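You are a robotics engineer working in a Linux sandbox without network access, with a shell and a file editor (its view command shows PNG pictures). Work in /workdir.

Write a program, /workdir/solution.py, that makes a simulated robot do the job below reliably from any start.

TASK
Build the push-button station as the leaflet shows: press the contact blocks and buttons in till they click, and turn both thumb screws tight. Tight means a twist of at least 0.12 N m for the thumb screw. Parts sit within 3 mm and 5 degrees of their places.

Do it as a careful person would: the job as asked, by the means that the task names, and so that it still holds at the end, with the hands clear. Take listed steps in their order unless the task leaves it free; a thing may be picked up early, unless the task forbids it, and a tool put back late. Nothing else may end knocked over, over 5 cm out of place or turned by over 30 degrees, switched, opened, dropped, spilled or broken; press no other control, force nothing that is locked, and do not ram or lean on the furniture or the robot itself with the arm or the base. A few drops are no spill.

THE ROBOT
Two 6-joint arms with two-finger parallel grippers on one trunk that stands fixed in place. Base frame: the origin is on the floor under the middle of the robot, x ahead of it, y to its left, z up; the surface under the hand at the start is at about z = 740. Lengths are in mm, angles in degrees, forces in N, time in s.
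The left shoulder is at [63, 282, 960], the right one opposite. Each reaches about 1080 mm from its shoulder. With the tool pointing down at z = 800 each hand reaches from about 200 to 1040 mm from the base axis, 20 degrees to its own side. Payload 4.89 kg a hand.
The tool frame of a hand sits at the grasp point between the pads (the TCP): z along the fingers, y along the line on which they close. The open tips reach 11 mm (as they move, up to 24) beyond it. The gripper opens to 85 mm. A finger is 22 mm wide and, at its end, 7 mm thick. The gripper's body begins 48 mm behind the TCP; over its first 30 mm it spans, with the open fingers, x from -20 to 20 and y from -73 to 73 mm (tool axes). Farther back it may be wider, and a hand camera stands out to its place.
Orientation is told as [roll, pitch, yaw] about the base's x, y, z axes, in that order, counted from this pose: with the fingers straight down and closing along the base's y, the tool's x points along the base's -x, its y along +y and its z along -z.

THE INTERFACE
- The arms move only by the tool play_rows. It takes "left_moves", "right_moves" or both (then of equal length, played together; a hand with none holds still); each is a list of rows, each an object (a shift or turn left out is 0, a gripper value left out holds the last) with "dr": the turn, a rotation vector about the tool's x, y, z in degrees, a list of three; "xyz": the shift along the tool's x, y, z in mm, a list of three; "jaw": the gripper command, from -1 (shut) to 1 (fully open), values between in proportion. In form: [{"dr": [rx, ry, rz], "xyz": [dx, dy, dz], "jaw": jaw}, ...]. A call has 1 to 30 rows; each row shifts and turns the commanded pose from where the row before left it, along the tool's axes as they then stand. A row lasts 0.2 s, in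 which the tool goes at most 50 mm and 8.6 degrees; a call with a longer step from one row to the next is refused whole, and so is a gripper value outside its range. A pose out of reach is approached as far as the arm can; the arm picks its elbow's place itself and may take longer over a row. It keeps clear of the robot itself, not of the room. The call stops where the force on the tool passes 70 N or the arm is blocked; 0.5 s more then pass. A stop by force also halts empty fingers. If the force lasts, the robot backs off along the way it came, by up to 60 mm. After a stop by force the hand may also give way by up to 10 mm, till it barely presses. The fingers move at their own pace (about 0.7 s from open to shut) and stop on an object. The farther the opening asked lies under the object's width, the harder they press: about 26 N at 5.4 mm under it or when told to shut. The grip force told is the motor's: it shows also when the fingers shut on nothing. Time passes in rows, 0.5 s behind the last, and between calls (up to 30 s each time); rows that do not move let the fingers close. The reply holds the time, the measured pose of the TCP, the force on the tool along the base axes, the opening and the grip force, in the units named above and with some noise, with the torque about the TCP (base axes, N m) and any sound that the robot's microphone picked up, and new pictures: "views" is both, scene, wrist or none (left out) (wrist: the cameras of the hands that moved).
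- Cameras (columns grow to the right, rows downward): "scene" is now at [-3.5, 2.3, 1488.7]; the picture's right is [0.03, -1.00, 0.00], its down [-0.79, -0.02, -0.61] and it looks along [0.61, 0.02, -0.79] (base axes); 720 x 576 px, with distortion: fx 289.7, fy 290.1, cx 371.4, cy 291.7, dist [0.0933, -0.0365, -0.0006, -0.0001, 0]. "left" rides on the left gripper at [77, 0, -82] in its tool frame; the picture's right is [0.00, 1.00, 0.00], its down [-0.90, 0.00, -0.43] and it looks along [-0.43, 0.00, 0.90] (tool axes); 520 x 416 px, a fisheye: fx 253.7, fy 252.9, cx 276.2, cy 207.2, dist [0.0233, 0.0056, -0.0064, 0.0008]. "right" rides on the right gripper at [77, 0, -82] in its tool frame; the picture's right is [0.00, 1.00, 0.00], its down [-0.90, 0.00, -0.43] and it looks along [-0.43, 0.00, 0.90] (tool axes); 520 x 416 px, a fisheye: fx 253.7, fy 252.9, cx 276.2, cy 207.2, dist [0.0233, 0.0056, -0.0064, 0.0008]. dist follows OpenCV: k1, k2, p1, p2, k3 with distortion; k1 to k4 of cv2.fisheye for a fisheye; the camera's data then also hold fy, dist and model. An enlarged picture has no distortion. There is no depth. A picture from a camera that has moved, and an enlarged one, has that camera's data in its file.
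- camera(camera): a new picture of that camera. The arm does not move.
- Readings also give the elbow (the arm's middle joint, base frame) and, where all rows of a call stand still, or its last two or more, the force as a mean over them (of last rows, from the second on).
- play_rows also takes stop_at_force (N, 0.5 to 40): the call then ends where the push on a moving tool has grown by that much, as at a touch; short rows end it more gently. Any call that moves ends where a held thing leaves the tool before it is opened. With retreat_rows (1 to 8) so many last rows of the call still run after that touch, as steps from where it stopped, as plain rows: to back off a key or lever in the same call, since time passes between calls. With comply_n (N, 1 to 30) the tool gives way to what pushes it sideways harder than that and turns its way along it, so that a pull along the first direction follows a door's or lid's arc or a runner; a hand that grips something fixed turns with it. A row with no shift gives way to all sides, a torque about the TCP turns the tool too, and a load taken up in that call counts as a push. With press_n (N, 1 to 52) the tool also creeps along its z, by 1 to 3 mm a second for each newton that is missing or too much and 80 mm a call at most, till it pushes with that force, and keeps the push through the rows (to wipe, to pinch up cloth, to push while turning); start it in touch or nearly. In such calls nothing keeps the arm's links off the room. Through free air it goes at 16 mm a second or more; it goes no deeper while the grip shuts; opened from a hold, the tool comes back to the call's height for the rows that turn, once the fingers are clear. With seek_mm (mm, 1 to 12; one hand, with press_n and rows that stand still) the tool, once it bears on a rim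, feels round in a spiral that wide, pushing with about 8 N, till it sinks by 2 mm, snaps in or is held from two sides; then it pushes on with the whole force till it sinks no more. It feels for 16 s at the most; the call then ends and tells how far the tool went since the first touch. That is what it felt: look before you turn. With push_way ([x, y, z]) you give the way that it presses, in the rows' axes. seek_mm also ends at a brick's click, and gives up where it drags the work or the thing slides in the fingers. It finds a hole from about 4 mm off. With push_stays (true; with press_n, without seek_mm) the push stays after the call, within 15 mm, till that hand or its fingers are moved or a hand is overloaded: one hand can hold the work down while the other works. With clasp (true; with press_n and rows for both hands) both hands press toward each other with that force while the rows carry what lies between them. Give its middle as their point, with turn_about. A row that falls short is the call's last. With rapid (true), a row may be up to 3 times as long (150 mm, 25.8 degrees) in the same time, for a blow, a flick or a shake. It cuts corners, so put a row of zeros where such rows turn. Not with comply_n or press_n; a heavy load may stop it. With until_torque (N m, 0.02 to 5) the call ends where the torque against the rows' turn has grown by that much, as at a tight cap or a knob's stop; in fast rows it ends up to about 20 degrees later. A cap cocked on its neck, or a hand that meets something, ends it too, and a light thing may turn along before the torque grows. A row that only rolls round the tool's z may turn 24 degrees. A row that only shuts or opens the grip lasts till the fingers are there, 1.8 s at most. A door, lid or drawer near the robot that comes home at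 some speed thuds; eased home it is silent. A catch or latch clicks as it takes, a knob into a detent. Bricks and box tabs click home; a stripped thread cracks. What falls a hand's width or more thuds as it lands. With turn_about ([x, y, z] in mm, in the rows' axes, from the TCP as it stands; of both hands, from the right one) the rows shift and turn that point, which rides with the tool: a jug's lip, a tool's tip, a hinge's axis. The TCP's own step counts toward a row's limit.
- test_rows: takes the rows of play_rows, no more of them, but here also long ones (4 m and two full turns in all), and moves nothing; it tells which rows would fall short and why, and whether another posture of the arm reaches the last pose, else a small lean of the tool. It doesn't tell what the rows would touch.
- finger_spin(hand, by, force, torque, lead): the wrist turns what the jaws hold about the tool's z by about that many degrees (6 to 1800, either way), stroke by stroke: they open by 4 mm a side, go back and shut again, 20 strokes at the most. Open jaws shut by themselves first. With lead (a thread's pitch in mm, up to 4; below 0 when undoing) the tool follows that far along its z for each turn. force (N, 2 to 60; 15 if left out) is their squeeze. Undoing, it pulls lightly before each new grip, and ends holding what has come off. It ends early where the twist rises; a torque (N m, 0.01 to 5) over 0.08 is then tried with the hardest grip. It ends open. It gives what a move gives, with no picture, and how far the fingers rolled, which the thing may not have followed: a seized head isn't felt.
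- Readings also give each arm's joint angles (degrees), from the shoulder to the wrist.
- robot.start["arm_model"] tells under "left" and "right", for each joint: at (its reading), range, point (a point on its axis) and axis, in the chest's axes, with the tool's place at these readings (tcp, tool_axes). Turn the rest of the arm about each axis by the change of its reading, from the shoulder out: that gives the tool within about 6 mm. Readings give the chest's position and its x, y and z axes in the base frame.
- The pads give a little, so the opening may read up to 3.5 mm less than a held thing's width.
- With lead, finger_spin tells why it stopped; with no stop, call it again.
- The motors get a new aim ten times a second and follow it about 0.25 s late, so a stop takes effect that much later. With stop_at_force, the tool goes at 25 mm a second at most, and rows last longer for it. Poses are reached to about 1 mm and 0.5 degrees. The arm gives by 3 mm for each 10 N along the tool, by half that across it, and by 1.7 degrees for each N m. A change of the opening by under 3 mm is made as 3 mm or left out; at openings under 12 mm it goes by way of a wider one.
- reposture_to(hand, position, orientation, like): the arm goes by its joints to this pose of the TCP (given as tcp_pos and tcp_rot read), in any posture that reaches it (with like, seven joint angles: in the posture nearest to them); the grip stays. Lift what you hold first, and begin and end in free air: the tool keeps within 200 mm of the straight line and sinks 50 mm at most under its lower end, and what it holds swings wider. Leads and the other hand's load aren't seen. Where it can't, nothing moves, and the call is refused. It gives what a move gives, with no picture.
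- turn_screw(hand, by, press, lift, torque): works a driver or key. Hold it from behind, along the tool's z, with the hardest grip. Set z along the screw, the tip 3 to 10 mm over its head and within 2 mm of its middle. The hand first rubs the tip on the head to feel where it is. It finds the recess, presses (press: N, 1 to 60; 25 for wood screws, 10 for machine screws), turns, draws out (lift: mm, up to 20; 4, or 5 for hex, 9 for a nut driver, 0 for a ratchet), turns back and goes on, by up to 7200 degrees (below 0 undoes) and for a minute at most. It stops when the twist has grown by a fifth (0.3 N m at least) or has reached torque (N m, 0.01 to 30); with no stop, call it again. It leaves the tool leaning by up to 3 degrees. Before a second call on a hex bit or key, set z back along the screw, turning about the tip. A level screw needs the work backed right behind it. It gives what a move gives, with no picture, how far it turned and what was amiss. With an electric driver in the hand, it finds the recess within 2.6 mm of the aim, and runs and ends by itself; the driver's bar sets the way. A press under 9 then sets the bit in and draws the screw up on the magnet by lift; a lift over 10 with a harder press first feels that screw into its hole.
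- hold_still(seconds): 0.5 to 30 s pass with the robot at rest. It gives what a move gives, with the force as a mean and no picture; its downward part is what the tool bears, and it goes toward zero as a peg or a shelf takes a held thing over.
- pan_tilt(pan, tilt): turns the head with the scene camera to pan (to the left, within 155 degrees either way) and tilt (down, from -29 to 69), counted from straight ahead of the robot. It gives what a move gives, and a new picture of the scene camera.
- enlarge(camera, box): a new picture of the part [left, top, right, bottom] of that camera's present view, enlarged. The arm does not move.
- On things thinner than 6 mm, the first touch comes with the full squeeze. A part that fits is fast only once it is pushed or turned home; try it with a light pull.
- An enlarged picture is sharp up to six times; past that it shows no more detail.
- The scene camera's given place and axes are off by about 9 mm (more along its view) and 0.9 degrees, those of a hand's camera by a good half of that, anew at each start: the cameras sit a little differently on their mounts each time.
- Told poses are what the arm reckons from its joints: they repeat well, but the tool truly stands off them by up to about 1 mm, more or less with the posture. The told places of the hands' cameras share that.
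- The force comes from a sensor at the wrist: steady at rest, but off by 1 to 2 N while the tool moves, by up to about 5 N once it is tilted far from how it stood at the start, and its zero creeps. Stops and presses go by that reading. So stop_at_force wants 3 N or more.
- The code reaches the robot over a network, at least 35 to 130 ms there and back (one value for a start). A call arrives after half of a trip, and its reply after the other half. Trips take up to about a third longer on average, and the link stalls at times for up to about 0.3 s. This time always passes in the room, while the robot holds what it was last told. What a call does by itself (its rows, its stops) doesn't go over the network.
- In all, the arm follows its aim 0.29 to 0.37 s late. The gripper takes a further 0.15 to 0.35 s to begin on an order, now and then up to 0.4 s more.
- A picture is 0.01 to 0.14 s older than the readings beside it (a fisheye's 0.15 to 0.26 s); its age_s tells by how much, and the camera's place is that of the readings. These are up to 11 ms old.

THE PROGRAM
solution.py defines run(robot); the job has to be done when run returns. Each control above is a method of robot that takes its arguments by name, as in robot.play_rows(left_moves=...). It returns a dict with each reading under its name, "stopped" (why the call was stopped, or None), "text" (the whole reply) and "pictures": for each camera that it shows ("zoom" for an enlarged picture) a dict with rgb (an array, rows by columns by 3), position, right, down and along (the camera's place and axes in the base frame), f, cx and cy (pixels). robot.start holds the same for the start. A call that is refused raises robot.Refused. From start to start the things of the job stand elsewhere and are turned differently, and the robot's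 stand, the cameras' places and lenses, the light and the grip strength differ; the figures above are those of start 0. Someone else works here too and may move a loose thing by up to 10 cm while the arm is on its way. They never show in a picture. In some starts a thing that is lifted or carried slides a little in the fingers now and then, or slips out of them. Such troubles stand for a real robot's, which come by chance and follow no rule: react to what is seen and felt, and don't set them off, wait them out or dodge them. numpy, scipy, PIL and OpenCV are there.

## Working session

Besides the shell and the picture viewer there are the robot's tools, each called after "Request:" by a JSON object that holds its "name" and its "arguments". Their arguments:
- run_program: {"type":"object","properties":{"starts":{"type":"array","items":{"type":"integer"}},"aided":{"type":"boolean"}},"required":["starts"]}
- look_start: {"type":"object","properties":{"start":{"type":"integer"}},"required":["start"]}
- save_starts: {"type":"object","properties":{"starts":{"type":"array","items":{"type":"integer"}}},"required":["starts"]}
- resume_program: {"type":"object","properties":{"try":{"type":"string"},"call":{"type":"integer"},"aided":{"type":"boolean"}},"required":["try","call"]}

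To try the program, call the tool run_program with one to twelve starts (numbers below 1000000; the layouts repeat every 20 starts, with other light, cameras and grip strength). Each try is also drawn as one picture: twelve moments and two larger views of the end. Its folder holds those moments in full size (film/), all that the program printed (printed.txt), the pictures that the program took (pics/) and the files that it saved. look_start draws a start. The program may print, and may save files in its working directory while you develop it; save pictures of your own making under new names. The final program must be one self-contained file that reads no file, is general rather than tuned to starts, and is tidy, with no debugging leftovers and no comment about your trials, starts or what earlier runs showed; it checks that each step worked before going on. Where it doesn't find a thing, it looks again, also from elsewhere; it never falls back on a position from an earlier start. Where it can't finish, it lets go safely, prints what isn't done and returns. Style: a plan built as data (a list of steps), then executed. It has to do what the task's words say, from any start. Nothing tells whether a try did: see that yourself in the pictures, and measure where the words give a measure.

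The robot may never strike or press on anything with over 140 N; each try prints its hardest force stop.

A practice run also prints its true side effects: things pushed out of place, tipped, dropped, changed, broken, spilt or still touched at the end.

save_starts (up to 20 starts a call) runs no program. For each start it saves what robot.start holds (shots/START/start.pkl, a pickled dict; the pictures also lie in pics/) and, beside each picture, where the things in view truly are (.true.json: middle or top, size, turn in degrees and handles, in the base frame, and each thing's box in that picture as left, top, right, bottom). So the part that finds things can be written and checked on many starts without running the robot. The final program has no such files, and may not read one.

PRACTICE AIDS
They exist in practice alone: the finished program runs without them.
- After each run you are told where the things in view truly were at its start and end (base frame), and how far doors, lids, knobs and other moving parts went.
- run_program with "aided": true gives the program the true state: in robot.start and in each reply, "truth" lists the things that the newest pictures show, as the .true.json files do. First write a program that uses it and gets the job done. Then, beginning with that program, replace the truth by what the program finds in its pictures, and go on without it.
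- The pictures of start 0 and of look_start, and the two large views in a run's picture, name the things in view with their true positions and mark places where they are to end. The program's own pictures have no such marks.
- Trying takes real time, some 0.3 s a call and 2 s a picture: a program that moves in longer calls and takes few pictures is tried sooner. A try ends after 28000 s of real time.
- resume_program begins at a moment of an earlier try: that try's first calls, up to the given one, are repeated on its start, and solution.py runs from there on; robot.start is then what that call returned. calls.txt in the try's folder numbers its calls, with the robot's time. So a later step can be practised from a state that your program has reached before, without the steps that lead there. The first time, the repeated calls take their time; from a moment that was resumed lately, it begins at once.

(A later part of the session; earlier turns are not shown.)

```bash
cd /workdir; ls; ls dev; cat dev/build.sh; wc -l dev/p*.py; ls runs | tail -20
```

```text
dbg.txt
dev
dev_bak021
dev_bak022
dev_bak025
dev_bak026
dev_bak028
pics
runs
shots
show_truth.py
solution.py
start0
K.sh
L.sh
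P_base.pkl
S.py
build.sh
bundle.py
devutil.py
drops.py
e1.py
e2.py
e3.py
explib.py
hook.py
lib.py
measure1.py
measure2.py
measure3.py
measure4.py
mk_tort.py
mkcases.py
mont.py
old019
p1_vision.py
p2_parts.py
p3_robot.py
p4_bench.py
p5_job.py
show.py
sub.py
t1.py
t10.py
t11.py
t12.py
t13.py
t14.py
t2.py
t3.py
t4.py
t5.py
t6.py
t7.py
t8.py
t9.py
x_att.py
x_deaf.py
x_drop.py
x_lid.py
x_pop.py
x_shift.py
x_short.py
x_tort.py
x_var.py
#!/bin/bash
# build.sh [final|extra files]
cd /workdir/dev
if [ "$1" = final ]; then cat p[0-9]_*.py > ../solution.py; else cat p[0-9]_*.py hook.py "$@" > ../solution.py; fi
cd .. && python3 -c "import solution" && wc -l solution.py
  393 dev/p1_vision.py
  405 dev/p2_parts.py
  282 dev/p3_robot.py
  420 dev/p4_bench.py
  342 dev/p5_job.py
 1842 total
033_start1
033_start12
033_start18
033_start19
033_start2
033_start6
033_start7
033_start9
034_start10
034_start11
034_start13
034_start15
034_start16
034_start17
034_start2
034_start3
034_start5
034_start7
034_start8
034_start9
```

```bash
cd /workdir; cat dev/p5_job.py
```

```text
# ---------------------------------------------------------------- the steps

TWIST_ASKED, TWIST_ENOUGH = 0.22, 0.16
THREAD = 0.8
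ATTEMPTS = 20

Step = namedtuple("Step", "title action kind place joint", defaults=(None, None, None))
# Heights of a part above its place. hover: where it is lined up; mouth: where it meets the rim;
# guided: below this it may feel round for the way in; slack: where it comes to rest before it is secured.
Joint = namedtuple("Joint", "hover mouth guided slack yaws secure")


def get_ready(bench, step):
    """Learns how the three cameras sit, finds the parts, and notes what else stands on the table."""
    bench.things = []
    bench.survey()
    targets = [bench.station, *(bench.of_kind(LID) or [bench.station])]
    targets = min((targets, targets[::-1]), key=lambda pair: max(hand.span(t.middle) for hand, t in zip(bench.hands, pair)))
    found = [bench.calibrate(hand, target) for hand, target in zip(bench.hands, targets)]
    clear_away(bench, step)
    bench.head.correct(found)
    bench.things = list({thing.kind: thing for thing in found}.values())
    bench.station = next(thing for thing in found if thing.kind is not LID)
    bench.survey()
    if not bench.loose - Counter(thing.kind for thing in bench.things):
        bench.foreign = cKDTree(bench.clutter[:, :2])


def places_for(step):
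    """A part's place in the station's frame, in each of the turns in which it may go in."""
    return [step.place @ Pose(R=turn(Z * yaw)) for yaw in step.joint.yaws]


def hover(bench, hand, step, anew=False):
    """Takes the hand above a part's place (anew: from another side); returns that place, turned to suit the hand.

    The lid is held aside, over the table, so that the camera sees past it to the base.
    """
    bench.park(bench.other(hand))
    tools = [hand.load.pose.inverse()] if hand.load else [tool_at(step.kind.grips[0], flip=flip) for flip in (0, 180)]
    asides = (-95, 95) if hand.load and step.kind is LID else (0,)
    places, options, costs = [], [], []
    for tool, place, aside in itertools.product(tools, places_for(step), asides):
        goal = bench.station.pose @ place @ tool
        above = hand.within_span((goal @ Pose(Y * aside)).shifted(Z * step.joint.hover))
        places.append(place)
        options.append([above, goal.shifted(Z * step.joint.mouth)])
        costs.append(length(above.p - hand.pose.p) / 2 + 10 * max(beyond(bench.edge, above.p) + 50, 0)
                     + 300 * (anew and abs(wrap(goal.yaw - hand.pose.yaw)) < 60))
    return places[bench.go(hand, options, None if hand.load else step.kind.grips[0].width + 10, bench.station, costs)]


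def look_at_place(bench, hand, step):
    middle = (bench.station.pose @ step.place)(step.kind.middle)
    if hand.load:
        middle = (middle + hand.held.middle) / 2
    return hand.look(middle, 100 + step.kind.size * 1.3)


def insert(bench, hand, step):
    """Lines the held part up with its place and lowers it in as far as it goes freely."""
    joint, bench.link.sounds = step.joint, ""
    place = hover(bench, hand, step)
    view = look_at_place(bench, hand, step)
    hand.check_load(view)
    try:
        goal = bench.sight_station([view], hand.held.shape) @ place @ hand.load.pose.inverse()
        if lean_of(goal) > 25:
            raise Mismatch(f"the {step.kind.name} sits too askew in the fingers")
    except Mismatch:
        bench.set_down(hand)
        raise
    hand.follow([goal.shifted(Z * min(joint.mouth + 20, joint.hover))], step=20)
    if hand.feel(goal.shifted(Z * (joint.mouth + 3))) > 3:
        raise Setback(f"the {step.kind.name} met something on its way in")
    hand.follow([goal.shifted(Z * (joint.mouth + 3))], within=0.4, step=10)
    hand.feel(goal.shifted(Z * -2), step=2)

    def height():
        return hand.pose.p[2] - goal.p[2]

    entered = joint.slack + max(1.6, (joint.mouth - joint.slack) / 4)
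    if entered < height() < joint.guided and not bench.link.clicked:
        hand.press(7, seek=3)
    if entered < height() and not bench.link.clicked:
        raise Setback(f"the {step.kind.name} did not go in")


def misfit(bench, hand, step):
    """Looks how a part sits: (mm aside, mm too high, degrees askew)."""
    view = look_at_place(bench, hand, step)
    if hand.load:
        hand.check_load(view)
        home, part = bench.sight_station([view], hand.held.shape) @ step.place, hand.held
    else:
        sight = bench.sight_station([view], added=[(step.kind, step.place)])
        home = (bench.station.pose if step.kind is LID else sight) @ step.place
        covers = covers_near([Thing(bench.station.kind, sight)], home.p) if step.kind is not LID else ()
        parts = [refitted([view], Thing(step.kind, home.shifted(Z * z)), covers, (0.5, 0.5, 3, 2, 2, 2), 2.0)
                 for z in (0, step.joint.slack + 3)]
        part = max(parts, key=lambda thing: thing.score)
        if part.score < SURE:
            raise Setback(f"the {step.kind.name} is not in its place")
    offset = home.inverse() @ part.pose
    return length(offset.p[:2]), offset.p[2], np.degrees(np.arccos(min(offset.R[2, 2], 1)))


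def sits(bench, hand, step, height):
    """Whether a part is in its place and at most so much too high. A free hand looks from up to three sides."""
    for look in range(1 if hand.load else 3):
        if not hand.load:
            hover(bench, hand, step, anew=look > 0)
        with contextlib.suppress(Setback):
            if np.less(misfit(bench, hand, step), (2.0, height, 4.0)).all():
                return True
    return False


def confirm(bench, hand, step):
    if not sits(bench, hand, step, 2.5):
        raise Setback(f"the {step.kind.name} does not sit right")


def close_in(bench, hand, step):
    """Brings the open fingers round a part that stands in its place; returns the hand's pose there."""
    if not sits(bench, hand, step, step.joint.slack + 3):
        raise Setback(f"the {step.kind.name} does not stand in its place")
    tools = [tool_at(step.kind.grips[0], flip=flip) for flip in (0, 180)]
    goals = [bench.station.pose @ place @ tool for place in places_for(step) for tool in tools]
    goal = min(goals, key=lambda goal: abs(wrap(goal.yaw - hand.pose.yaw)))
    hand.follow([goal.shifted(Z * 20)], within=0.6)
    if hand.feel(goal) > 2:
        raise Setback(f"the fingers did not get round the {step.kind.name}")
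    return goal


def pull_lightly(bench, hand, step):
    """Tries whether a part is fast. One that comes out stays in the hand, to be laid down and looked at anew."""
    goal, grip = close_in(bench, hand, step), step.kind.grips[0]
    hand.take(Thing(step.kind, goal @ tool_at(grip).inverse()), grip._replace(use="lift"), UNSURE)
    if hand.feel(goal.shifted(Z * 16), step=2) < 4:
        raise Setback(f"the {step.kind.name} came out again")
    hand.let_go()


def press_on_top(bench, hand, step):
    """Presses a part that stands in its place down with the shut finger tips."""
    if not sits(bench, hand, step, step.joint.slack + 3):
        raise Setback(f"the {step.kind.name} does not stand in its place")
    goal = Pose((bench.station.pose @ step.place)(Z * (step.kind.height + tip_of(0))), tool_axes(hand.pose.yaw))
    hand.shut()
    hand.follow([goal.shifted(Z * 8)], within=0.6, step=15)
    if hand.feel(goal.shifted(Z * -6), step=2) < 2:
        raise Setback(f"the finger tips did not meet the {step.kind.name}")
    hand.press(36)
    hand.back_off()


def snap_in(bench, hand, step):
    """Presses a part home till it clicks: in the grip, and failing that, from on top.

    One that has never clicked has to withstand a light pull.
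    """
    if hand.load:
        hand.press(19)
        if not bench.link.clicked:
            hand.press(19, seek=3)
        if not bench.link.clicked and not sits(bench, hand, step, step.joint.slack + 2):
            raise Setback(f"the {step.kind.name} is stuck on the rim")
        hand.let_go()
    if not bench.link.clicked:
        press_on_top(bench, hand, step)
    if not bench.link.clicked and step.place not in bench.secured:
        pull_lightly(bench, hand, step)
        press_on_top(bench, hand, step)
    if not bench.link.clicked:
        confirm(bench, hand, step)


def lay_on(bench, hand, step):
    if hand.load:
        hand.press(8)
        hand.let_go()
    confirm(bench, hand, step)


def twist_told(stopped):
    """The twist in N m that a spin of the fingers reached, read from why it stopped."""
    figure = re.search(r"about (\d+\.\d+) N m", stopped)
    return float(figure[1]) if figure else TWIST_ASKED * ("torque asked" in stopped)


def tighten(bench, hand, step):
    """Turns a thumb screw down with the fingers till the twist is there."""
    if hand.load:
        hand.let_go()
    point = close_in(bench, hand, step).p
    for _ in range(5):
        hand.follow([Pose(point, tool_axes(hand.pose.yaw))], within=0.6)
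        stopped = bench.link.call("finger_spin", hand=hand.side, by=1080, torque=TWIST_ASKED, lead=THREAD)["stopped"]
        if stopped:
            break
    hand.back_off()
    if twist_told(stopped or "") < TWIST_ENOUGH:
        raise Setback(f"the thumb screw did not come tight: {stopped or 'it keeps turning'}")
    confirm(bench, hand, step)


def already_there(bench, hand, step):
    """Looks for a part that has ended up in or on the station; tells whether it stands in its place."""
    station, home = bench.station, Thing(step.kind, bench.station.pose @ step.place)
    bench.things = [thing for thing in bench.things if thing.kind is not step.kind or not station.near(thing.middle, 45)]
    missing = len(bench.of_kind(step.kind)) < bench.loose[step.kind]
    stray = bench.locate(hand, step.kind, station.middle, 150, [home.pose])
    at_home = stray and stray.pose.R[2, 2] > 0.9 and length(stray.middle - home.middle) < step.joint.slack + 6
    if not (at_home if stray else missing):
        return False
    bench.replace(stray)
    if sits(bench, hand, step, step.joint.slack + 2):
        return True
    bench.replace(None, stray)
    return False


def fit_part(bench, step):
    """Fetches a part, puts it into its place, secures it and checks how it sits."""
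    if not bench.holder:
        bench.survey()
    point = (bench.station.pose @ step.place).p
    hand = bench.handiest(point)[0]
    if bench.holder or not bench.wary or not already_there(bench, hand, step):
        fitters = [hand] + [other for other in bench.hands if other.reaches(point)]
        hand = bench.fetch(step.kind, fitters, [bench.station.pose @ place for place in places_for(step)])
        bench.secured.pop(step.place, None)
        insert(bench, hand, step)
    step.joint.secure(bench, hand, step)
    bench.note(step.place, step.kind)
    bench.secured[step.place] = bench.link.pops


def go_over(bench, step):
    """Fits a part once more if it has been taken off, or if something has popped since it was made fast."""
    if bench.in_doubt(step.place):
        bench.note(step.place)
        bench.wary = True
        fit_part(bench, step)


def uncover(bench, step):
    """Lays the lid aside again if a block may have come loose while it was put on."""
    if any(bench.in_doubt(block.place) for block in BLOCKS):
        bench.note(step.place)
        bench.secured.pop(step.place, None)
        bench.wary = True
        if not bench.holder:
            bench.survey()
        bench.set_down(bench.fetch(LID, bench.hands, [bench.station.pose @ step.place]))


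def clear_away(bench, step):
    if bench.holder:
        bench.set_down(bench.holder)
    for hand in bench.hands:
        bench.park(hand)


def recover(bench):
    """Frees the hands from whatever they touch, the empty one first."""
    for hand in sorted(bench.hands, key=lambda hand: hand.load is not None):
        hand.mishap()
        hand.leeway, hand.fumbles = UNSURE, hand.fumbles + 1
        if hand.pose.p[2] < TABLE + 130 or lean_of(hand.pose) > 30:
            hand.back_off(45)


SEAT = Joint(hover=45, mouth=4.3, guided=11, slack=1.2, yaws=(0, 180), secure=snap_in)
POSTS = Joint(hover=32, mouth=22, guided=25, slack=0, yaws=(0,), secure=lay_on)
BOSS = Joint(hover=42, mouth=16, guided=13.8, slack=4.8, yaws=range(0, 360, 45), secure=tighten)
BORE = Joint(hover=46, mouth=14, guided=17, slack=1.2, yaws=(90, 270, 70, 110, 250, 290), secure=snap_in)

BLOCKS = [
    Step("first green contact block", fit_part, GREEN_BLOCK, Pose((SEATS[0], 0, FLOOR)), SEAT),
    Step("second green contact block", fit_part, GREEN_BLOCK, Pose((SEATS[1], 0, FLOOR)), SEAT),
    Step("third green contact block", fit_part, GREEN_BLOCK, Pose((SEATS[2], 0, FLOOR)), SEAT),
    Step("red contact block", fit_part, RED_BLOCK, Pose((SEATS[3], 0, FLOOR)), SEAT),
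]
COVER = Step("lid", fit_part, LID, Pose((0, 0, RIM)), POSTS)
SCREWS = [
    Step("first thumb screw", fit_part, SCREW, Pose((HOLES[0], 0, DECK - 16)), BOSS),
    Step("second thumb screw", fit_part, SCREW, Pose((HOLES[1], 0, DECK - 16)), BOSS),
]
BUTTONS = [
    Step("green button", fit_part, GREEN_BUTTON, Pose((SEATS[0], 0, DECK - 14)), BORE),
    Step("blue button", fit_part, BLUE_BUTTON, Pose((SEATS[1], 0, DECK - 14)), BORE),
    Step("white button", fit_part, WHITE_BUTTON, Pose((SEATS[2], 0, DECK - 14)), BORE),
    Step("mushroom button", fit_part, MUSHROOM, Pose((SEATS[3], 0, DECK - 14)), BORE),
]


def checks(*steps):
    return [step._replace(title=f"check of the {step.title}", action=go_over) for step in steps]


PLAN = [
    Step("finding the parts", get_ready),
    *BLOCKS,
    *checks(*BLOCKS),
    COVER,
    COVER._replace(title="check under the lid", action=uncover),
    *checks(*BLOCKS, COVER),
    *SCREWS,
    *BUTTONS,
    *checks(*BUTTONS),
    Step("taking the hands away", clear_away),
]


def carry_out(bench, step):
    """Tries a step till it has worked; tells whether it has."""
    bench.link.sounds = ""
    for attempt in range(ATTEMPTS):
        bench.wary = attempt > 0
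        try:
            if bench.wary:
                recover(bench)
            step.action(bench, step)
            return True
        except (Setback, ValueError) as setback:
            print(f"{step.title}: {setback}")
    return False


def run(robot):
    bench = Bench(robot, [step.kind for step in PLAN if step.action is fit_part])
    for number, step in enumerate(PLAN):
        if not carry_out(bench, step):
            carry_out(bench, PLAN[-1])
            print("Not done:", ", ".join(step.title for step in PLAN[number:-1]) or step.title)
            return
    print("The station is built.")
```

```bash
cd /workdir; cat dev/p3_robot.py
```

```text
# ---------------------------------------------------------------- the robot

class Link:
    """The robot, its newest readings and the sounds heard since they were last cleared.

    A part snaps as it goes home and pops as it comes loose; pops counts all of those.
    """

    def __init__(self, robot):
        self.robot, self.readings, self.sounds, self.pops = robot, dict(robot.start), "", 0

    def call(self, control, **arguments):
        try:
            reply = getattr(self.robot, control)(**arguments)
        except self.robot.Refused as refusal:
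            raise Setback(f"{control} was refused: {refusal}") from None
        self.readings.update(reply)
        heard = str(reply.get("heard", ""))
        self.sounds, self.pops = self.sounds + heard, self.pops + heard.count("pop")
        return reply

    @property
    def clicked(self):
        since_pop = self.sounds.split("pop")[-1]
        return "snap" in since_pop or "click" in since_pop


def camera_of(picture):
    axes = np.column_stack([picture["right"], picture["down"], picture["along"]])
    return Pose(picture["position"], Rotation.from_matrix(axes).as_matrix())


class Head:
    """The scene camera, turned to the table."""

    def __init__(self, link):
        self.link, self.error = link, Pose()
        self.whole = link.call("pan_tilt", pan=0, tilt=55)["pictures"]["scene"]

    def look(self):
        """Enlargements of the table, side by side, as one view."""
        whole = self.whole
        local = camera_of(whole).inverse()(box(*zip(*WORK_CORNERS), (TABLE,)))
        uv = (whole["cx"], whole["cy"]) + whole["f"] * local[:, :2] / local[:, 2:]
        size = np.array(whole["rgb"].shape[1::-1])
        low, high = np.maximum(uv.min(axis=0) - 8, 0), np.minimum(uv.max(axis=0) + 8, size)
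        middle = (low[0] + high[0]) / 2
        tiles = [self.link.call("enlarge", camera="scene", box=[int(a), int(low[1]), int(b), int(high[1])])["pictures"]["zoom"]
                 for a, b in ((low[0], middle + 6), (middle - 6, high[0]))]
        first = tiles[0]
        zoom = first["f"] / tiles[1]["f"]
        shift = np.array([first["cx"], first["cy"]]) - zoom * np.array([tiles[1]["cx"], tiles[1]["cy"]])
        canvas = (int(shift[0] + zoom * tiles[1]["rgb"].shape[1]), first["rgb"].shape[0])
        rgb = cv2.warpAffine(tiles[1]["rgb"], np.column_stack([zoom * np.eye(2), shift]), canvas, borderMode=cv2.BORDER_REPLICATE)
        seam = int(shift[0] + first["rgb"].shape[1]) // 2
        rgb[:, :seam] = first["rgb"][:, :seam]
        return View(dict(first, rgb=rgb), camera_of(first) @ self.error, table_tint(rgb))

    def correct(self, things):
        """Learns how the camera sits on its mount from things whose places a hand camera has measured."""
        view, pixels, points = self.look(), [], []
        for thing in things:
            _, start = search([view], thing.kind.shape, [thing.pose @ Pose(R=turn(Z * yaw)) for yaw in (-2, 0, 2)], 35, step=2)[0]
            pixels.append(view.project(refitted([view], Thing(thing.kind, start)).shape[0].points))
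            points.append(thing.shape[0].points)

        def misses(change):
            camera = view.camera @ Pose(change[:3], turn(change[3:]))
            return np.append(view.project(points, camera) - pixels, change / (9, 9, 12, 0.9, 0.9, 0.9))

        change = least_squares(misses, np.zeros(6), loss="soft_l1").x
        self.error = self.error @ Pose(change[:3], turn(change[3:]))


SHOULDER, WRIST_BEHIND, WRIST_ASIDE, WRIST_LINK, JOINT_RADIUS = (60.0, 420.0), 242.0, 134.0, 100.0, 65.0
SPAN = (295.0, 885.0)

# How far a load may sit off where it is thought to be: along and about the tool's axes.
FROM_TABLE = (0.3, 0.5, 2.5, 0.2, 0.7, 0.2)
FROM_HAND = (0.8, 0.5, 1.5, 0.3, 2.0, 0.3)
UNSURE = (2.5, 0.5, 2.5, 0.3, 6.0, 0.3)


class Hand:
    """One arm with its gripper and camera. load is the thing it holds, with its pose in the tool frame."""

    def __init__(self, link, side):
        self.link, self.side = link, side
        self.load, self.grip, self.leeway, self.fumbles, self.table_edge = None, None, UNSURE, 0, None
        self.sign = 1 if side == "left" else -1
        self.shoulder = np.array(SHOULDER) * (1, self.sign)
        self.home = Pose((400, 310 * self.sign, 1280), tool_axes(0))
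        self.whole = link.robot.start["pictures"][side]
        self.mount = self.pose.inverse() @ camera_of(self.whole)
        self.tint = table_tint(self.whole["rgb"])

    @property
    def pose(self):
        angles = self.link.readings[self.side + "_tcp_rot"]
        return Pose(self.link.readings[self.side + "_tcp_pos"],
                    Rotation.from_euler("xyz", angles, degrees=True).as_matrix() @ FINGERS_DOWN)

    @property
    def opening(self):
        return float(self.link.readings[self.side + "_gripper_width"])

    @property
    def held(self):
        """The load as a thing in the base frame."""
        return Thing(self.load.kind, self.pose @ self.load.pose)

    def span(self, point):
        return length(point[:2] - self.shoulder)

    def reaches(self, point, stretch=0):
        return SPAN[0] - stretch < self.span(point) < SPAN[1] + stretch

    def within_span(self, pose):
        """The pose, drawn toward or away from the shoulder as far as the wrist needs."""
        out = pose(Z * -WRIST_BEHIND)[:2] - self.shoulder
        return pose.shifted(np.append(out * (np.clip(length(out), *SPAN) / length(out) - 1), 0))

    def solids(self, opening=None):
        shape = fingers(round(self.opening if opening is None else opening)) + BODY
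        return shape + ([solid for solid in self.load.shape if solid.colour and solid.bulky] if self.load else [])

    def room(self, pose, points, opening=None):
        """How near the wrist, the hand and its load would come to these points, up to 30 mm; -30 if they met the table."""
        solids, across = self.solids(opening), turn(Z * self.heading(pose)) @ Y
        link = np.cross(pose.R[:, 2], across)
        joints = pose(Z * -WRIST_BEHIND) - WRIST_LINK * link / length(link) + np.outer((0, self.sign * WRIST_ASIDE), across)
        lowest = [pose(solid.points)[:, 2].min() for solid in solids if not solid.colour]
        if min(*lowest, joints[0, 2] - JOINT_RADIUS) < TABLE + 1:
            return -30.0
        local = pose.inverse()(points)
        local = local[(np.abs(local - (0, 0, -110)) < (165, 130, 230)).all(axis=1)]
        gaps = [solid.distance(local).min(initial=30) for solid in solids]
        return min(*gaps, cdist(joints, points).min(initial=99) - JOINT_RADIUS)

    def heading(self, pose):
        """Which way the arm points when the hand is at this pose."""
        out = pose(Z * -WRIST_BEHIND)[:2] - self.shoulder
        return bearing(out) + self.sign * np.degrees(np.arcsin(min(WRIST_ASIDE / length(out), 1)))

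    def wrist(self, pose):
        """A pose's lean from straight down, its yaw, and its roll from the middle of the wrist's range."""
        lean, middle = turn_between(-Z, pose.R[:, 2]), self.heading(pose)
        roll = wrap(Pose(R=turn(-lean) @ pose.R).yaw - middle)
        return lean, middle + roll, roll

    def course(self, way, step, swing):
        """Poses from the present one along the way, so that the wrist stays within its range."""
        poses = [self.pose]
        for goal in way:
            start = poses[-1]
            (lean0, yaw0, _), (lean1, yaw1, _) = self.wrist(start), self.wrist(goal)
            count = int(max(length(goal.p - start.p) / step, np.hypot(yaw1 - yaw0, length(lean1 - lean0)) / swing)) + 1
            for t in np.arange(1, count + 1) / count:
                axes = turn(lean0 + t * (lean1 - lean0)) @ tool_axes(yaw0 + t * (yaw1 - yaw0))
                poses.append(Pose(start.p + t * (goal.p - start.p), axes))
        return poses

    def rows(self, way, step, swing=8.0):
        poses = self.course(way, step, swing)
        steps = [a.inverse() @ b for a, b in zip(poses, poses[1:])]
        return [{"xyz": step.p.tolist(), "dr": turn_of(step.R).tolist()} for step in steps]

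    def can_follow(self, way):
        rows = self.rows(way[:-3][::1 + len(way) // 16] + way[-3:], 150, 40)
        return "fall short" not in self.link.call("test_rows", **{self.side + "_moves": rows[:30]})["text"]

    def play(self, rows, **options):
        """Plays rows; returns why they were stopped, or None."""
        for first in range(0, len(rows), 30):
            stopped = self.link.call("play_rows", **{self.side + "_moves": rows[first:first + 30]}, **options)["stopped"]
            mishap = self.mishap()
            if mishap:
                raise Setback(mishap)
            if stopped:
                return stopped
        return None

    def holds(self):
        width = self.grip.width
        return width - min(4.5, 0.7 * width) < self.opening < width + 3

    def mishap(self):
        """Tells if the load is no longer held as it was taken. What is still between the fingers can only be laid down."""
        if not self.load or self.holds():
            return None
        name = self.load.kind.name
        if self.opening > 1.5:
            self.grip = self.grip._replace(use="lift", width=self.opening)
            return f"the {name} is slipping in the {self.side} hand"
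        self.load = None
        return f"the {name} slipped out of the {self.side} hand"

    def follow(self, way, within=1.5, opening=None, step=None):
        """Goes through free air along the way and ends at rest, within so many mm of its last pose if it can."""
        for _ in range(3):
            rows = self.rows(way, step or (30 if self.load else 48)) + [{}]
            if opening is not None:
                rows[0]["jaw"] = float(opening) / 42.5 - 1
            stopped = self.play(rows)
            if stopped:
                raise Setback(f"the {self.side} hand was held up: {stopped}")
            way, miss = way[-1:], way[-1].inverse() @ self.pose
            if length(miss.p) < within and length(turn_of(miss.R)) < max(within, 0.6):
                return
        if length(miss.p) > 4 or length(turn_of(miss.R)) > 3:
            raise Unreachable(f"the {self.side} hand does not get there")

    def feel(self, goal, step=4.0):
        """Goes slowly to the goal or till it touches; returns how far it stayed short."""
        self.play(self.rows([goal], step) + [{}], stop_at_force=5)
        return length(self.pose.p - goal.p)

    def press(self, force, seek=None):
        """Pushes straight down; with seek it first feels round for the way in."""
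        options = {"seek_mm": seek} if seek else {}
        self.play([{}] * (2 if seek else 10), press_n=force, push_way=(-self.pose.R[2]).tolist(), **options)

    def open(self, opening):
        self.load = None
        self.play([{"jaw": min(float(opening) / 42.5 - 1, 1.0)}])

    def shut(self):
        self.play([{"jaw": -1.0}])

    def back_off(self, by=35.0):
        """Draws the hand back along its fingers."""
        self.play(self.rows([self.pose @ Pose(Z * -by)], 12) + [{}])

    def let_go(self, back=35.0):
        self.open(self.opening + 7)
        self.back_off(back)

    def take(self, thing, grip, leeway):
        """Shuts on a thing, which centres it between the fingers."""
        self.grip, self.leeway, self.fumbles = grip, leeway, 0
        self.shut()
        if not self.holds():
            found = self.opening
            self.open(max(found, grip.width) + 7)
            raise Mismatch(f"the fingers met {found:.0f} mm instead of the {thing.kind.name}")
        tips = self.pose.inverse() @ thing.pose @ grip.tips
        pitch = np.degrees(np.arctan2(tips.R[0, 2], tips.R[2, 2]))
        squared = Pose(tips.p * (1, 0, 1), turn(Y * pitch) @ turn(Z * (180 if tips.R[1, 1] < 0 else 0)))
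        self.load = Thing(thing.kind, squared @ grip.tips.inverse())

    def look(self, point, width):
        """An enlarged picture of so many mm round a point."""
        camera = self.pose @ self.mount
        local = camera.inverse()(point)
        aside = max(length(local[:2]), 1e-6)
        middle = (self.whole["cx"], self.whole["cy"]) + self.whole["f"] * np.arctan2(aside, local[2]) * local[:2] / aside
        size = np.array(self.whole["rgb"].shape[1::-1])
        half = min(self.whole["f"] * np.arctan(width / 2 / length(local)), size.min() / 2 - 1)
        middle = np.clip(middle, half, size - half)
        picture = self.link.call("enlarge", camera=self.side, box=[int(v) for v in (*(middle - half), *(middle + half))])
        covers = placed(fingers(round(self.opening)) + BODY[:1], self.pose)
        return View(picture["pictures"]["zoom"], camera, self.tint, covers, self.table_edge)

    def check_load(self, view):
        """Measures how the load sits, if the picture shows that; it can slide along the pads and turn between them."""
        kind, tool = self.load.kind, self.pose
        pivot = tool @ Pose(Z * (tip_of(self.opening) - 6))
        offset = pivot.inverse() @ self.held.pose
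        shape = placed(kind.shape, offset)

        def sitting(start):
            found = fit([view], shape, start, self.leeway, tool.R, reach=2.0)
            thing, moved = Thing(kind, found @ offset).rated([view]), pivot.inverse() @ found
            return thing.score - 0.03 * length(np.append(moved.p, turn_of(moved.R)) / self.leeway), thing

        slid = search([view], shape, [pivot], 12, ways=tool.R.T[2:])
        turned = search([view], shape, [pivot @ Pose(R=turn(Y * pitch)) for pitch in range(-40, 41, 10)], 10, ways=tool.R.T[::2])
        _, best = max(map(sitting, [pivot] + [pose for _, pose in slid + turned[:4]]), key=lambda entry: entry[0])
        if best.score > SURE:
            self.load.pose = tool.inverse() @ best.pose
```

```bash
cd /workdir; cat dev/p4_bench.py
```

```text
# ---------------------------------------------------------------- the table

THREE_SIDES = ((0, 30, -30), (115, 90, 140), (-115, -90, -140))


def assembled(fitted):
    """The station as a kind of its own, with these parts in their places."""
    parts = [solid for kind, place in fitted for solid in placed(kind.shape, place)]
    if not any(kind is LID for kind, _ in fitted):
        return Kind("station", BASE.shape + parts)
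    outside = [solid for solid in parts if solid.points[:, 2].max() > 40]
    return Kind("station", outside + BASE.shape[:2] + [Solid(None, BASE.shape[0].points)])


def tool_at(grip, pitch=0, flip=0, shallower=0):
    """The TCP's pose in a part's frame for this grip."""
    return grip.tips @ Pose(R=turn(Y * pitch) @ turn(Z * flip)) @ Pose(Z * -(tip_of(grip.width) + shallower))


def lean_of(pose):
    """How far the fingers point away from straight down."""
    return float(np.degrees(np.arccos(np.clip(-pose.R[2, 2], -1, 1))))


def same_grasp(pose, other):
    """Whether the fingers stand about alike at two poses, either way round."""
    return length(pose.p - other.p) < 8 and np.abs(pose.R.T @ other.R).trace() > 2.95


def grasps(thing):
    """The ways to take a thing from above: (cost, the thing turned to suit, grip, TCP in the thing's frame)."""
    found = []
    for yaw, (number, grip), pitch, flip, shallower in itertools.product(
            range(0, 360, thing.kind.period), enumerate(thing.kind.grips), (0, -20, 20), (0, 180), (0, 4)):
        turned, tool = Thing(thing.kind, thing.pose @ Pose(R=turn(Z * yaw))), tool_at(grip, pitch, flip, shallower)
        lean = lean_of(turned.pose @ tool)
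        if lean < 48:
            cost = 3 * lean + 10 * abs(pitch) + 50 * shallower + 60 * number + 400 * (grip.use == "lift")
            found.append((cost, turned, grip, tool))
    return sorted(found, key=lambda entry: entry[0])[:200]


class Bench:
    """The robot and what it knows of the things on the table. It is wary once a step has had a setback.

    secured tells for each filled place of the station how many pops had been heard when its part was made fast.
    """

    def __init__(self, robot, parts):
        self.link = Link(robot)
        self.hands = [Hand(self.link, "left"), Hand(self.link, "right")]
        self.head = Head(self.link)
        self.parts, self.loose, self.fitted, self.secured = Counter(parts), Counter(parts), [], {}
        self.station, self.mislaid, self.things, self.edge = None, None, [], None
        self.clutter, self.foreign = np.empty((0, 3)), cKDTree(np.empty((0, 2)))
        self.mismatches, self.failed_grasps, self.hunts = [], [], Counter()
        self.wary, self.whim = False, np.random.default_rng(0)

    @property
    def holder(self):
        return next((hand for hand in self.hands if hand.load), None)

    def other(self, hand):
        return self.hands[hand is self.hands[0]]

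    def handiest(self, point):
        """Both hands, the one that gets to the point more easily first."""
        return sorted(self.hands, key=lambda hand: (not hand.reaches(point), hand.span(point)))

    def of_kind(self, kind):
        return [thing for thing in self.things if thing.kind is kind]

    def replace(self, thing, by=None):
        """Forgets a thing (if one is given) and notes another (if one is given)."""
        self.things = [other for other in self.things if other is not thing] + ([by] if by else [])
        if thing is self.station and by:
            self.station = by

    def note(self, place, kind=None):
        """Notes that a place of the station holds a part of this kind (None: that it is open again)."""
        self.fitted = [entry for entry in self.fitted if entry[1] is not place] + ([(kind, place)] if kind else [])
        self.loose = self.parts - Counter(kind for kind, _ in self.fitted)
        self.replace(self.station, Thing(assembled(self.fitted), self.station.pose))

    def in_doubt(self, place):
        return self.secured.get(place) != self.link.pops

    # -- looking

    def merit(self, thing):
        """How far a match is to be believed.

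        Less if little of it shows, if it has proved wrong before, or if it lies on a foreign thing or at the table's edge.
        """
        wrong = sum(other.kind.name == thing.kind.name and length(other.middle - thing.middle) < 25 for other in self.mismatches)
        foreign = self.foreign.query(thing.middle[:2])[0] < 8
        return thing.score * min(thing.seen / 45, 1) - 0.15 * wrong - 0.25 * foreign - (beyond(self.edge, thing.middle) > -12)

    def still_there(self, view, thing):
        """Whether the picture shows a thing where it was."""
        again = refitted([view], thing, covers_near([other for other in self.things if other is not thing], thing.middle))
        return again.score > SURE - 0.2 * (thing.kind is LEAFLET) and length(again.middle - thing.middle) < 6

    def survey(self):
        """Takes the hands out of the way and finds everything with the scene camera."""
        for hand in self.hands:
            self.park(hand)
        view = self.head.look()
        self.edge = find_table_edge(view)
        for hand in self.hands:
            hand.table_edge = self.edge
        area = area_between(*WORK_CORNERS, self.edge)

        known = [thing for thing in self.things if thing is not self.mislaid and self.still_there(view, thing)]
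        if not any(thing.kind is LEAFLET for thing in known):
            known += find_leaflet(view)
        station = self.station.kind if self.station else assembled([])
        missing = Counter([station, STAND]) + self.loose - Counter(thing.kind for thing in known)
        missing = dict(sorted(missing.items(), key=lambda item: (PLAINEST_FIRST.index(item[0].colour), not item[0].oblong)))
        free = Area(area.cells, area.usable & (self.foreign.query(area.cells)[0] > 14))
        self.things = known + find(view, missing, free, known, self.merit)

        if not self.station and not self.of_kind(station):
            self.clutter = find_clutter(view, area, self.things)
            self.hunt(station)
        self.station = next(iter(self.of_kind(station)), self.station)
        self.replace(self.station, self.station)
        self.clutter = find_clutter(view, area, self.things)

    def look_down_on(self, hand, point, size, rolls=range(-135, 136, 45)):
        """Takes the hand camera above a point and looks at so many mm round it."""
        self.park(self.other(hand))
        _, yaw, roll = hand.wrist(Pose(point, tool_axes(0)))
        above = np.append(point[:2], max(point[2], TABLE + 20) + 25 + 0.3 * size)
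        options = []
        for turned, ahead in itertools.product(rolls, (70 - 0.15 * size, 0)):
            axes = tool_axes(yaw - roll + turned)
            options.append([hand.within_span(Pose(above - ahead * axes[:, 0], axes))])
        self.go(hand, options, 85, costs=[0, 150] * len(rolls))
        return hand.look(point, size)

    def measure(self, hand, thing):
        """Finds a thing on the table again with the hand's camera; None if it is not there."""
        radius = thing.kind.size / 2 + 45
        view = self.look_down_on(hand, thing.middle, 2 * radius)
        area = area_between(thing.middle[:2] - radius, thing.middle[:2] + radius, self.edge)
        others = [other for other in self.things if other is not thing]
        wanted = {**{kind: 0 for kind in +self.loose}, thing.kind: 1}
        found = next(iter(find(view, wanted, area, others, self.merit)), None)
        self.replace(thing, found)
        return found

    def sight_station(self, views, covers=(), added=()):
        """The station's exact pose in these views; added are parts that it has beside those fitted.

        Its seats look alike, so it has to match better here than farther along.
        """
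        kind, matches = assembled([*self.fitted, *added]) if added else self.station.kind, []
        for along in (0, -21, 21, -42, 42):
            poses = [self.station.pose @ Pose(X * along, turn(Z * yaw)) for yaw in (-2, 0, 2)]
            _, start = search(views, kind.shape, poses, 12, covers)[0]
            matches.append(refitted(views, Thing(kind, start), covers, ON_LEVEL, 2.0))
        found = max(matches, key=lambda match: match.score + 0.05 * (match is matches[0]))
        if found.score < 0.4 or length(found.pose.p - self.station.pose.p) > 16:
            self.mislaid = self.station
            raise Mismatch("the station is not where it was seen")
        self.replace(self.station, Thing(self.station.kind, level(*found.pose.p[:2], TABLE, found.pose.yaw)))
        return found.pose

    def locate(self, hand, kind, point, radius, likely=()):
        """Looks from three sides for a thing of this kind, however it lies; None if there is none."""
        views = [self.look_down_on(hand, point, 2 * radius + 20, rolls) for rolls in THREE_SIDES]
        if self.station and self.station.near(point, 30):
            with contextlib.suppress(Setback):
                self.sight_station(views)
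        area = area_between(point[:2] - radius, point[:2] + radius, self.edge)
        found = find_anyhow(views, kind, area, self.things, self.merit, likely)
        self.replace(None, found)
        return found

    def hunt(self, kind):
        """Searches the table with the hand cameras for a thing that the scene camera does not show."""
        self.hunts[kind] += 1
        if self.hunts[kind] > 3:
            raise Setback(f"the {kind.name} is lost")
        spots = [np.array([x, y, TABLE + 20]) for x in (370, 560, 750) for y in range(-400, 401, 200)]
        first = self.station.middle if self.station else np.mean(spots, axis=0)
        for spot in sorted(spots, key=lambda spot: length(spot - first)):
            with contextlib.suppress(Unreachable):
                if self.locate(self.handiest(spot)[0], kind, spot, 130):
                    return
        self.mismatches = []
        raise Setback(f"the {kind.name} is nowhere to be seen")

    def calibrate(self, hand, thing):
        """Learns how the hand's camera sits on its mount by viewing one thing from three sides."""
        sights, corners = [], thing.kind.shape[0].points
        poses = [level(*thing.middle[:2], TABLE, bearing(thing.pose.R[:, 0]) + yaw) for yaw in (-3, 0, 3, 177, 180, 183)]
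        for rolls in THREE_SIDES:
            view = self.look_down_on(hand, thing.middle, thing.kind.size + 100, rolls)
            matches = [Thing(thing.kind, pose) for _, pose in search([view], thing.kind.shape, poses, 40, step=2.5)[:4]]
            for reach in (6, 2):
                matches = [refitted([view], match, free=NEARLY_LEVEL, reach=reach) for match in matches]
            best = max(matches, key=lambda match: match.score)
            if best.score < SURE:
                raise Setback(f"the {thing.kind.name} is not where it was seen")
            sights.append((view.camera, (view.camera.inverse() @ best.pose)(corners)))
        start = level(*best.pose.p[:2], TABLE, best.pose.yaw)

        def misses(x):
            error, true = Pose(x[:3], turn(x[3:6])), (start @ level(x[6], x[7], 0, x[8]))(corners)
            return np.append([(camera @ error)(seen) - true for camera, seen in sights], x[:6] / (12, 12, 12, 1, 1, 1))

        x = least_squares(misses, np.zeros(9)).x
        if np.sqrt(np.mean(misses(x) ** 2)) > 1.2:
            raise Setback(f"the views of the {thing.kind.name} do not agree")
        hand.mount = hand.mount @ Pose(x[:3], turn(x[3:6]))
        found = Thing(thing.kind, start @ level(x[6], x[7], 0, x[8]))
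        self.replace(thing, found)
        return found

    # -- moving

    def obstacles(self, ignore=None):
        return np.vstack([self.clutter] + [thing.skin for thing in self.things if thing is not ignore])

    def route(self, hand, goal):
        """A way to the goal, clear of all things and round the leaflet if need be. A load is carried low."""
        start, points = hand.pose, self.obstacles()
        if length((goal.p - start.p)[:2]) < 12 and length(turn_of(start.R.T @ goal.R)) < 8:
            return [goal]
        corners = np.vstack([solid.points for solid in hand.solids()])
        floor, step, opening = (TABLE + 25, 20, None) if hand.load else (TABLE + 55, 40, 85)

        def clear_height(pose):
            lowest, best = max(floor - (corners @ pose.R[2]).min(), 0 if hand.load else pose.p[2]), (-99, 0)
            for z in lowest + np.arange(0, 136, 15):
                best = max(best, (round(min(hand.room(Pose((*pose.p[:2], z), pose.R), points, opening), 12)), -z))
                if best[0] == 12:
                    break
            return best[0], -best[1]

        ways = []
        for via in ([], [pose.shifted(X * min(560 - pose.p[0], 0)) for pose in (start, goal)]):
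            poses = [hand.within_span(pose) for pose in hand.course([*via, goal], step, 7.5)]
            rooms, heights = np.transpose([clear_height(pose) for pose in poses])
            heights[[0, -1]] = np.maximum(heights[[0, -1]], (start.p[2], goal.p[2]))
            count = np.arange(len(poses))
            heights = (heights - (20 if hand.load else 35) * np.abs(count - count[:, None])).max(axis=1)
            way = [Pose((*pose.p[:2], z), pose.R) for pose, z in zip(poses, heights)]
            ways.append((rooms.sum() - 12 * len(rooms), way + [goal]))
            if rooms.min() == 12:
                break
        return max(ways, key=lambda entry: entry[0])[1]

    def go(self, hand, options, opening=None, ignore=None, costs=None):
        """Each option is a list of poses to take in turn. Goes to the first pose of the best; returns its number."""
        points, yaw = self.obstacles(ignore), hand.wrist(hand.pose)[1]
        openings, ranked = np.broadcast_to(opening, len(options)), []
        for number, poses in enumerate(options):
            room = min(hand.room(pose, points, openings[number]) for pose in poses)
            roll = max(abs(hand.wrist(pose)[2]) for pose in poses)
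            swing = abs(hand.wrist(poses[0])[1] - yaw)
            cost = 40 * max(8 - room, 0) + 200 * max(1 - room, 0) + 3 * max(roll - 125, 0) + swing / 3
            if room > -3 and roll < 168:
                ranked.append((cost + (costs[number] if costs else 0) + self.wary * self.whim.uniform(0, 60), number))
        for _, number in sorted(ranked)[:12]:
            way = self.route(hand, options[number][0])
            if hand.can_follow(way + options[number][1:]):
                hand.follow(way, opening=openings[number])
                return number
        raise Unreachable(f"the {hand.side} hand has no clear way there")

    def park(self, hand):
        if length(hand.pose.p - hand.home.p) > 20:
            hand.follow(self.route(hand, hand.home), within=4)

    def clear_spots(self, near, room):
        """Points of the bare table that both hands reach, as (cost, point), the handiest first."""
        spots = np.array([spot for spot in itertools.product(range(360, 661, 30), range(-240, 241, 30), [TABLE])
                          if all(hand.reaches(np.array(spot), -30) for hand in self.hands)])
        lacking = [room - cKDTree(self.obstacles()[:, :2]).query(spots[:, :2])[0],
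                   130 - cKDTree(self.station.skin[:, :2]).query(spots[:, :2])[0],
                   170 + beyond(self.edge, spots)]
        costs = np.linalg.norm(spots - near, axis=1) / 4 + (10, 5, 5) @ np.maximum(lacking, 0)
        return [(costs[k], spots[k]) for k in np.argsort(costs)[:15]]

    # -- handling

    def grasp(self, hand, found, places):
        """Takes a thing that has been measured closely, so that the wrist can turn it to one of the places; lifts it clear.

        A block's plunger hardly shows in the dark base, so a block from there is only lifted out.
        """
        self.park(self.other(hand))
        choices, options, costs = list(itertools.product(grasps(found), (9, 5)[:1 + self.wary])), [], []
        clear = max(found.skin[:, 2].max() + 15, TABLE + 52)
        for (cost, turned, grip, tool), play in choices:
            goal = turned.pose @ tool
            back = (clear - goal(Z * tip_of(grip.width))[2]) / goal.R[2, 2]
            options.append([goal @ Pose(Z * back * share) for share in (1, 0.5, 0)])
            roll = min(abs(hand.wrist(place @ tool)[2]) for place in places) if grip.use == "fit" else 0
            failures = sum(same_grasp(goal, other) for other in self.failed_grasps)
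            costs.append(cost + 3 * max(roll - 125, 0) + 300 * (roll > 160) + 50 * (9 - play) + 350 * failures)
        number = self.go(hand, options, [grip.width + play for (_, _, grip, _), play in choices], found, costs)
        (_, turned, grip, tool), approach = choices[number][0], options[number][2].inverse() @ options[number][0]

        self.replace(found)
        view = hand.look(found.middle, found.kind.size + 60)
        turned = refitted([view], turned, covers_near(self.things, found.middle), reach=2.5)
        if turned.score < 0.6 * found.score:
            raise Mismatch(f"the {found.kind.name} has been moved")
        goal = turned.pose @ tool
        self.failed_grasps.append(goal)
        hand.follow([goal @ approach], within=0.8)
        if hand.feel(goal) > 4:
            hand.follow([goal @ approach], within=4, step=15)
            raise Unreachable(f"the fingers met something beside the {found.kind.name}")
        if found.kind.facets and self.station.near(found.middle, 20):
            grip = grip._replace(use="lift")
        hand.take(turned, grip, FROM_TABLE if turned.pose.R[2, 2] > 0.9999 else UNSURE)
        if hand.feel(goal @ approach, step=5) > 6:
            hand.feel(goal)
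            hand.let_go()
            raise Setback(f"the {found.kind.name} does not come free")
        self.failed_grasps.pop()

    def drag_clear(self, hand, thing):
        """Draws a thing away from its neighbours, with the shut finger tips on its top."""
        self.park(self.other(hand))
        skin, points = thing.skin, self.obstacles(thing)
        others = cKDTree(points[points[:, 2] > skin[:, 2].min() + 5, :2])
        distance = 12 if self.station.near(thing.middle, 15) else 45

        def room(shift):
            gaps = [min(others.query((skin + share * shift)[:, :2])[0].min(), 30) for share in (0.2, 0.5, 1)]
            return sum(gaps) - max(beyond(self.edge, skin + shift).max() + 40, 0)

        shift = max((turn(Z * yaw) @ X * distance for yaw in range(0, 360, 20)), key=room)
        top = np.append(thing.middle[:2], skin[:, 2].max() + tip_of(0))
        goals = [Pose(top, tool_axes(bearing(shift) + yaw)) for yaw in (0, 90, 180, 270)]
        goal = goals[self.go(hand, [[goal.shifted(Z * 25), goal.shifted(shift + Z * 5)] for goal in goals], 0, thing)]
        hand.feel(goal.shifted(Z * -12))
        hand.play(hand.rows([hand.pose.shifted(shift)], 5), press_n=6)
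        hand.back_off()

    def pick(self, kind, fitters, places):
        """Picks up the part of this kind that is nearest to the station, so that it can end in one of these hands."""
        def hands_for(thing):
            upright = thing.pose.R[2, 2] > 0.7
            return sorted(self.handiest(thing.middle), key=lambda hand: (
                not hand.reaches(thing.middle, 25), (hand if upright else self.other(hand)) not in fitters))

        if not self.of_kind(kind):
            self.hunt(kind)
        seen = min(self.of_kind(kind), key=lambda thing: length(thing.middle - self.station.middle))
        if self.wary or seen.pose.R[2] @ kind.rests[0].R[2] < 0.99:
            self.replace(seen)
            found = self.locate(hands_for(seen)[0], kind, seen.middle, kind.size / 2 + 35)
        else:
            found = self.measure(hands_for(seen)[0], seen)
        try:
            if found is None:
                raise Mismatch(f"the {kind.name} is not where it was seen")
            for hand in hands_for(found):
                with contextlib.suppress(Unreachable):
                    return self.grasp(hand, found, places)
        except Mismatch:
            self.mismatches.append(found or seen)
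            raise
        self.drag_clear(hands_for(found)[0], found)
        raise Setback(f"there was no room for the fingers round the {kind.name}")

    def hand_over(self, giver):
        """Rights a part by passing it to the other hand, which takes it by its top."""
        taker, kind, top = self.other(giver), giver.load.kind, giver.load.pose.R[:, 2]
        self.park(taker)
        lean = np.clip(90 - length(turn_between(Z, top)) / 2, 35, 55)
        axes = max((turn(X * -giver.sign * lean) @ tool_axes(yaw) for yaw in (90, -90)), key=lambda axes: (axes @ top)[2])
        costs, points = zip(*((cost + 8 * height, spot + Z * height)
                              for cost, spot in self.clear_spots(giver.pose.p, 70) for height in (75, 130)))
        self.go(giver, [[Pose(point, axes) @ Pose(-giver.load.middle)] for point in points], costs=costs)
        giver.leeway = UNSURE
        giver.check_load(giver.look(giver.held.middle, kind.size + 45))

        part, grip = giver.held, kind.grips[0]
        goals = [part.pose @ tool_at(grip, flip=flip) for flip in (0, 180)]
        goal = goals[self.go(taker, [[goal @ Pose(Z * -70), goal] for goal in goals], grip.width + 13)]
        taker.follow([goal @ Pose(Z * -25)], within=0.8, step=15)
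        if taker.feel(goal) > 2:
            raise Setback(f"the {taker.side} hand did not get round the {kind.name}")
        taker.take(part, grip, FROM_HAND)
        giver.let_go(55)
        self.park(giver)

    def set_down(self, hand):
        """Puts the load on a free spot of the table that both hands reach."""
        self.park(self.other(hand))
        lean = turn(turn_between(hand.load.pose.R @ hand.grip.down, Z))
        height = max((solid.points @ lean[2]).max() + (0 if solid.colour else 2) for solid in hand.solids())
        costs, goals = zip(*((cost, Pose(spot + Z * height, tool_axes(yaw) @ lean))
                             for cost, spot in self.clear_spots(hand.pose.p, 60) for yaw in range(0, 360, 30)))
        goal = goals[self.go(hand, [[goal.shifted(Z * 55), goal] for goal in goals], costs=costs)]
        hand.feel(goal.shifted(Z * -1))
        hand.let_go(55)

    def fetch(self, kind, fitters, places):
        """Gets a part of this kind into one of these hands, held by its top; returns that hand."""
        for _ in range(4):
            if not self.holder:
                self.pick(kind, fitters, places)
            if self.holder.grip.use == "pass" and self.other(self.holder) in fitters and self.holder.fumbles < 3:
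                self.hand_over(self.holder)
            if self.holder.grip.use == "fit" and self.holder in fitters and self.holder.fumbles < 3:
                return self.holder
            self.set_down(self.holder)
            self.survey()
        raise Setback(f"the {kind.name} could not be got into the right hold")
```

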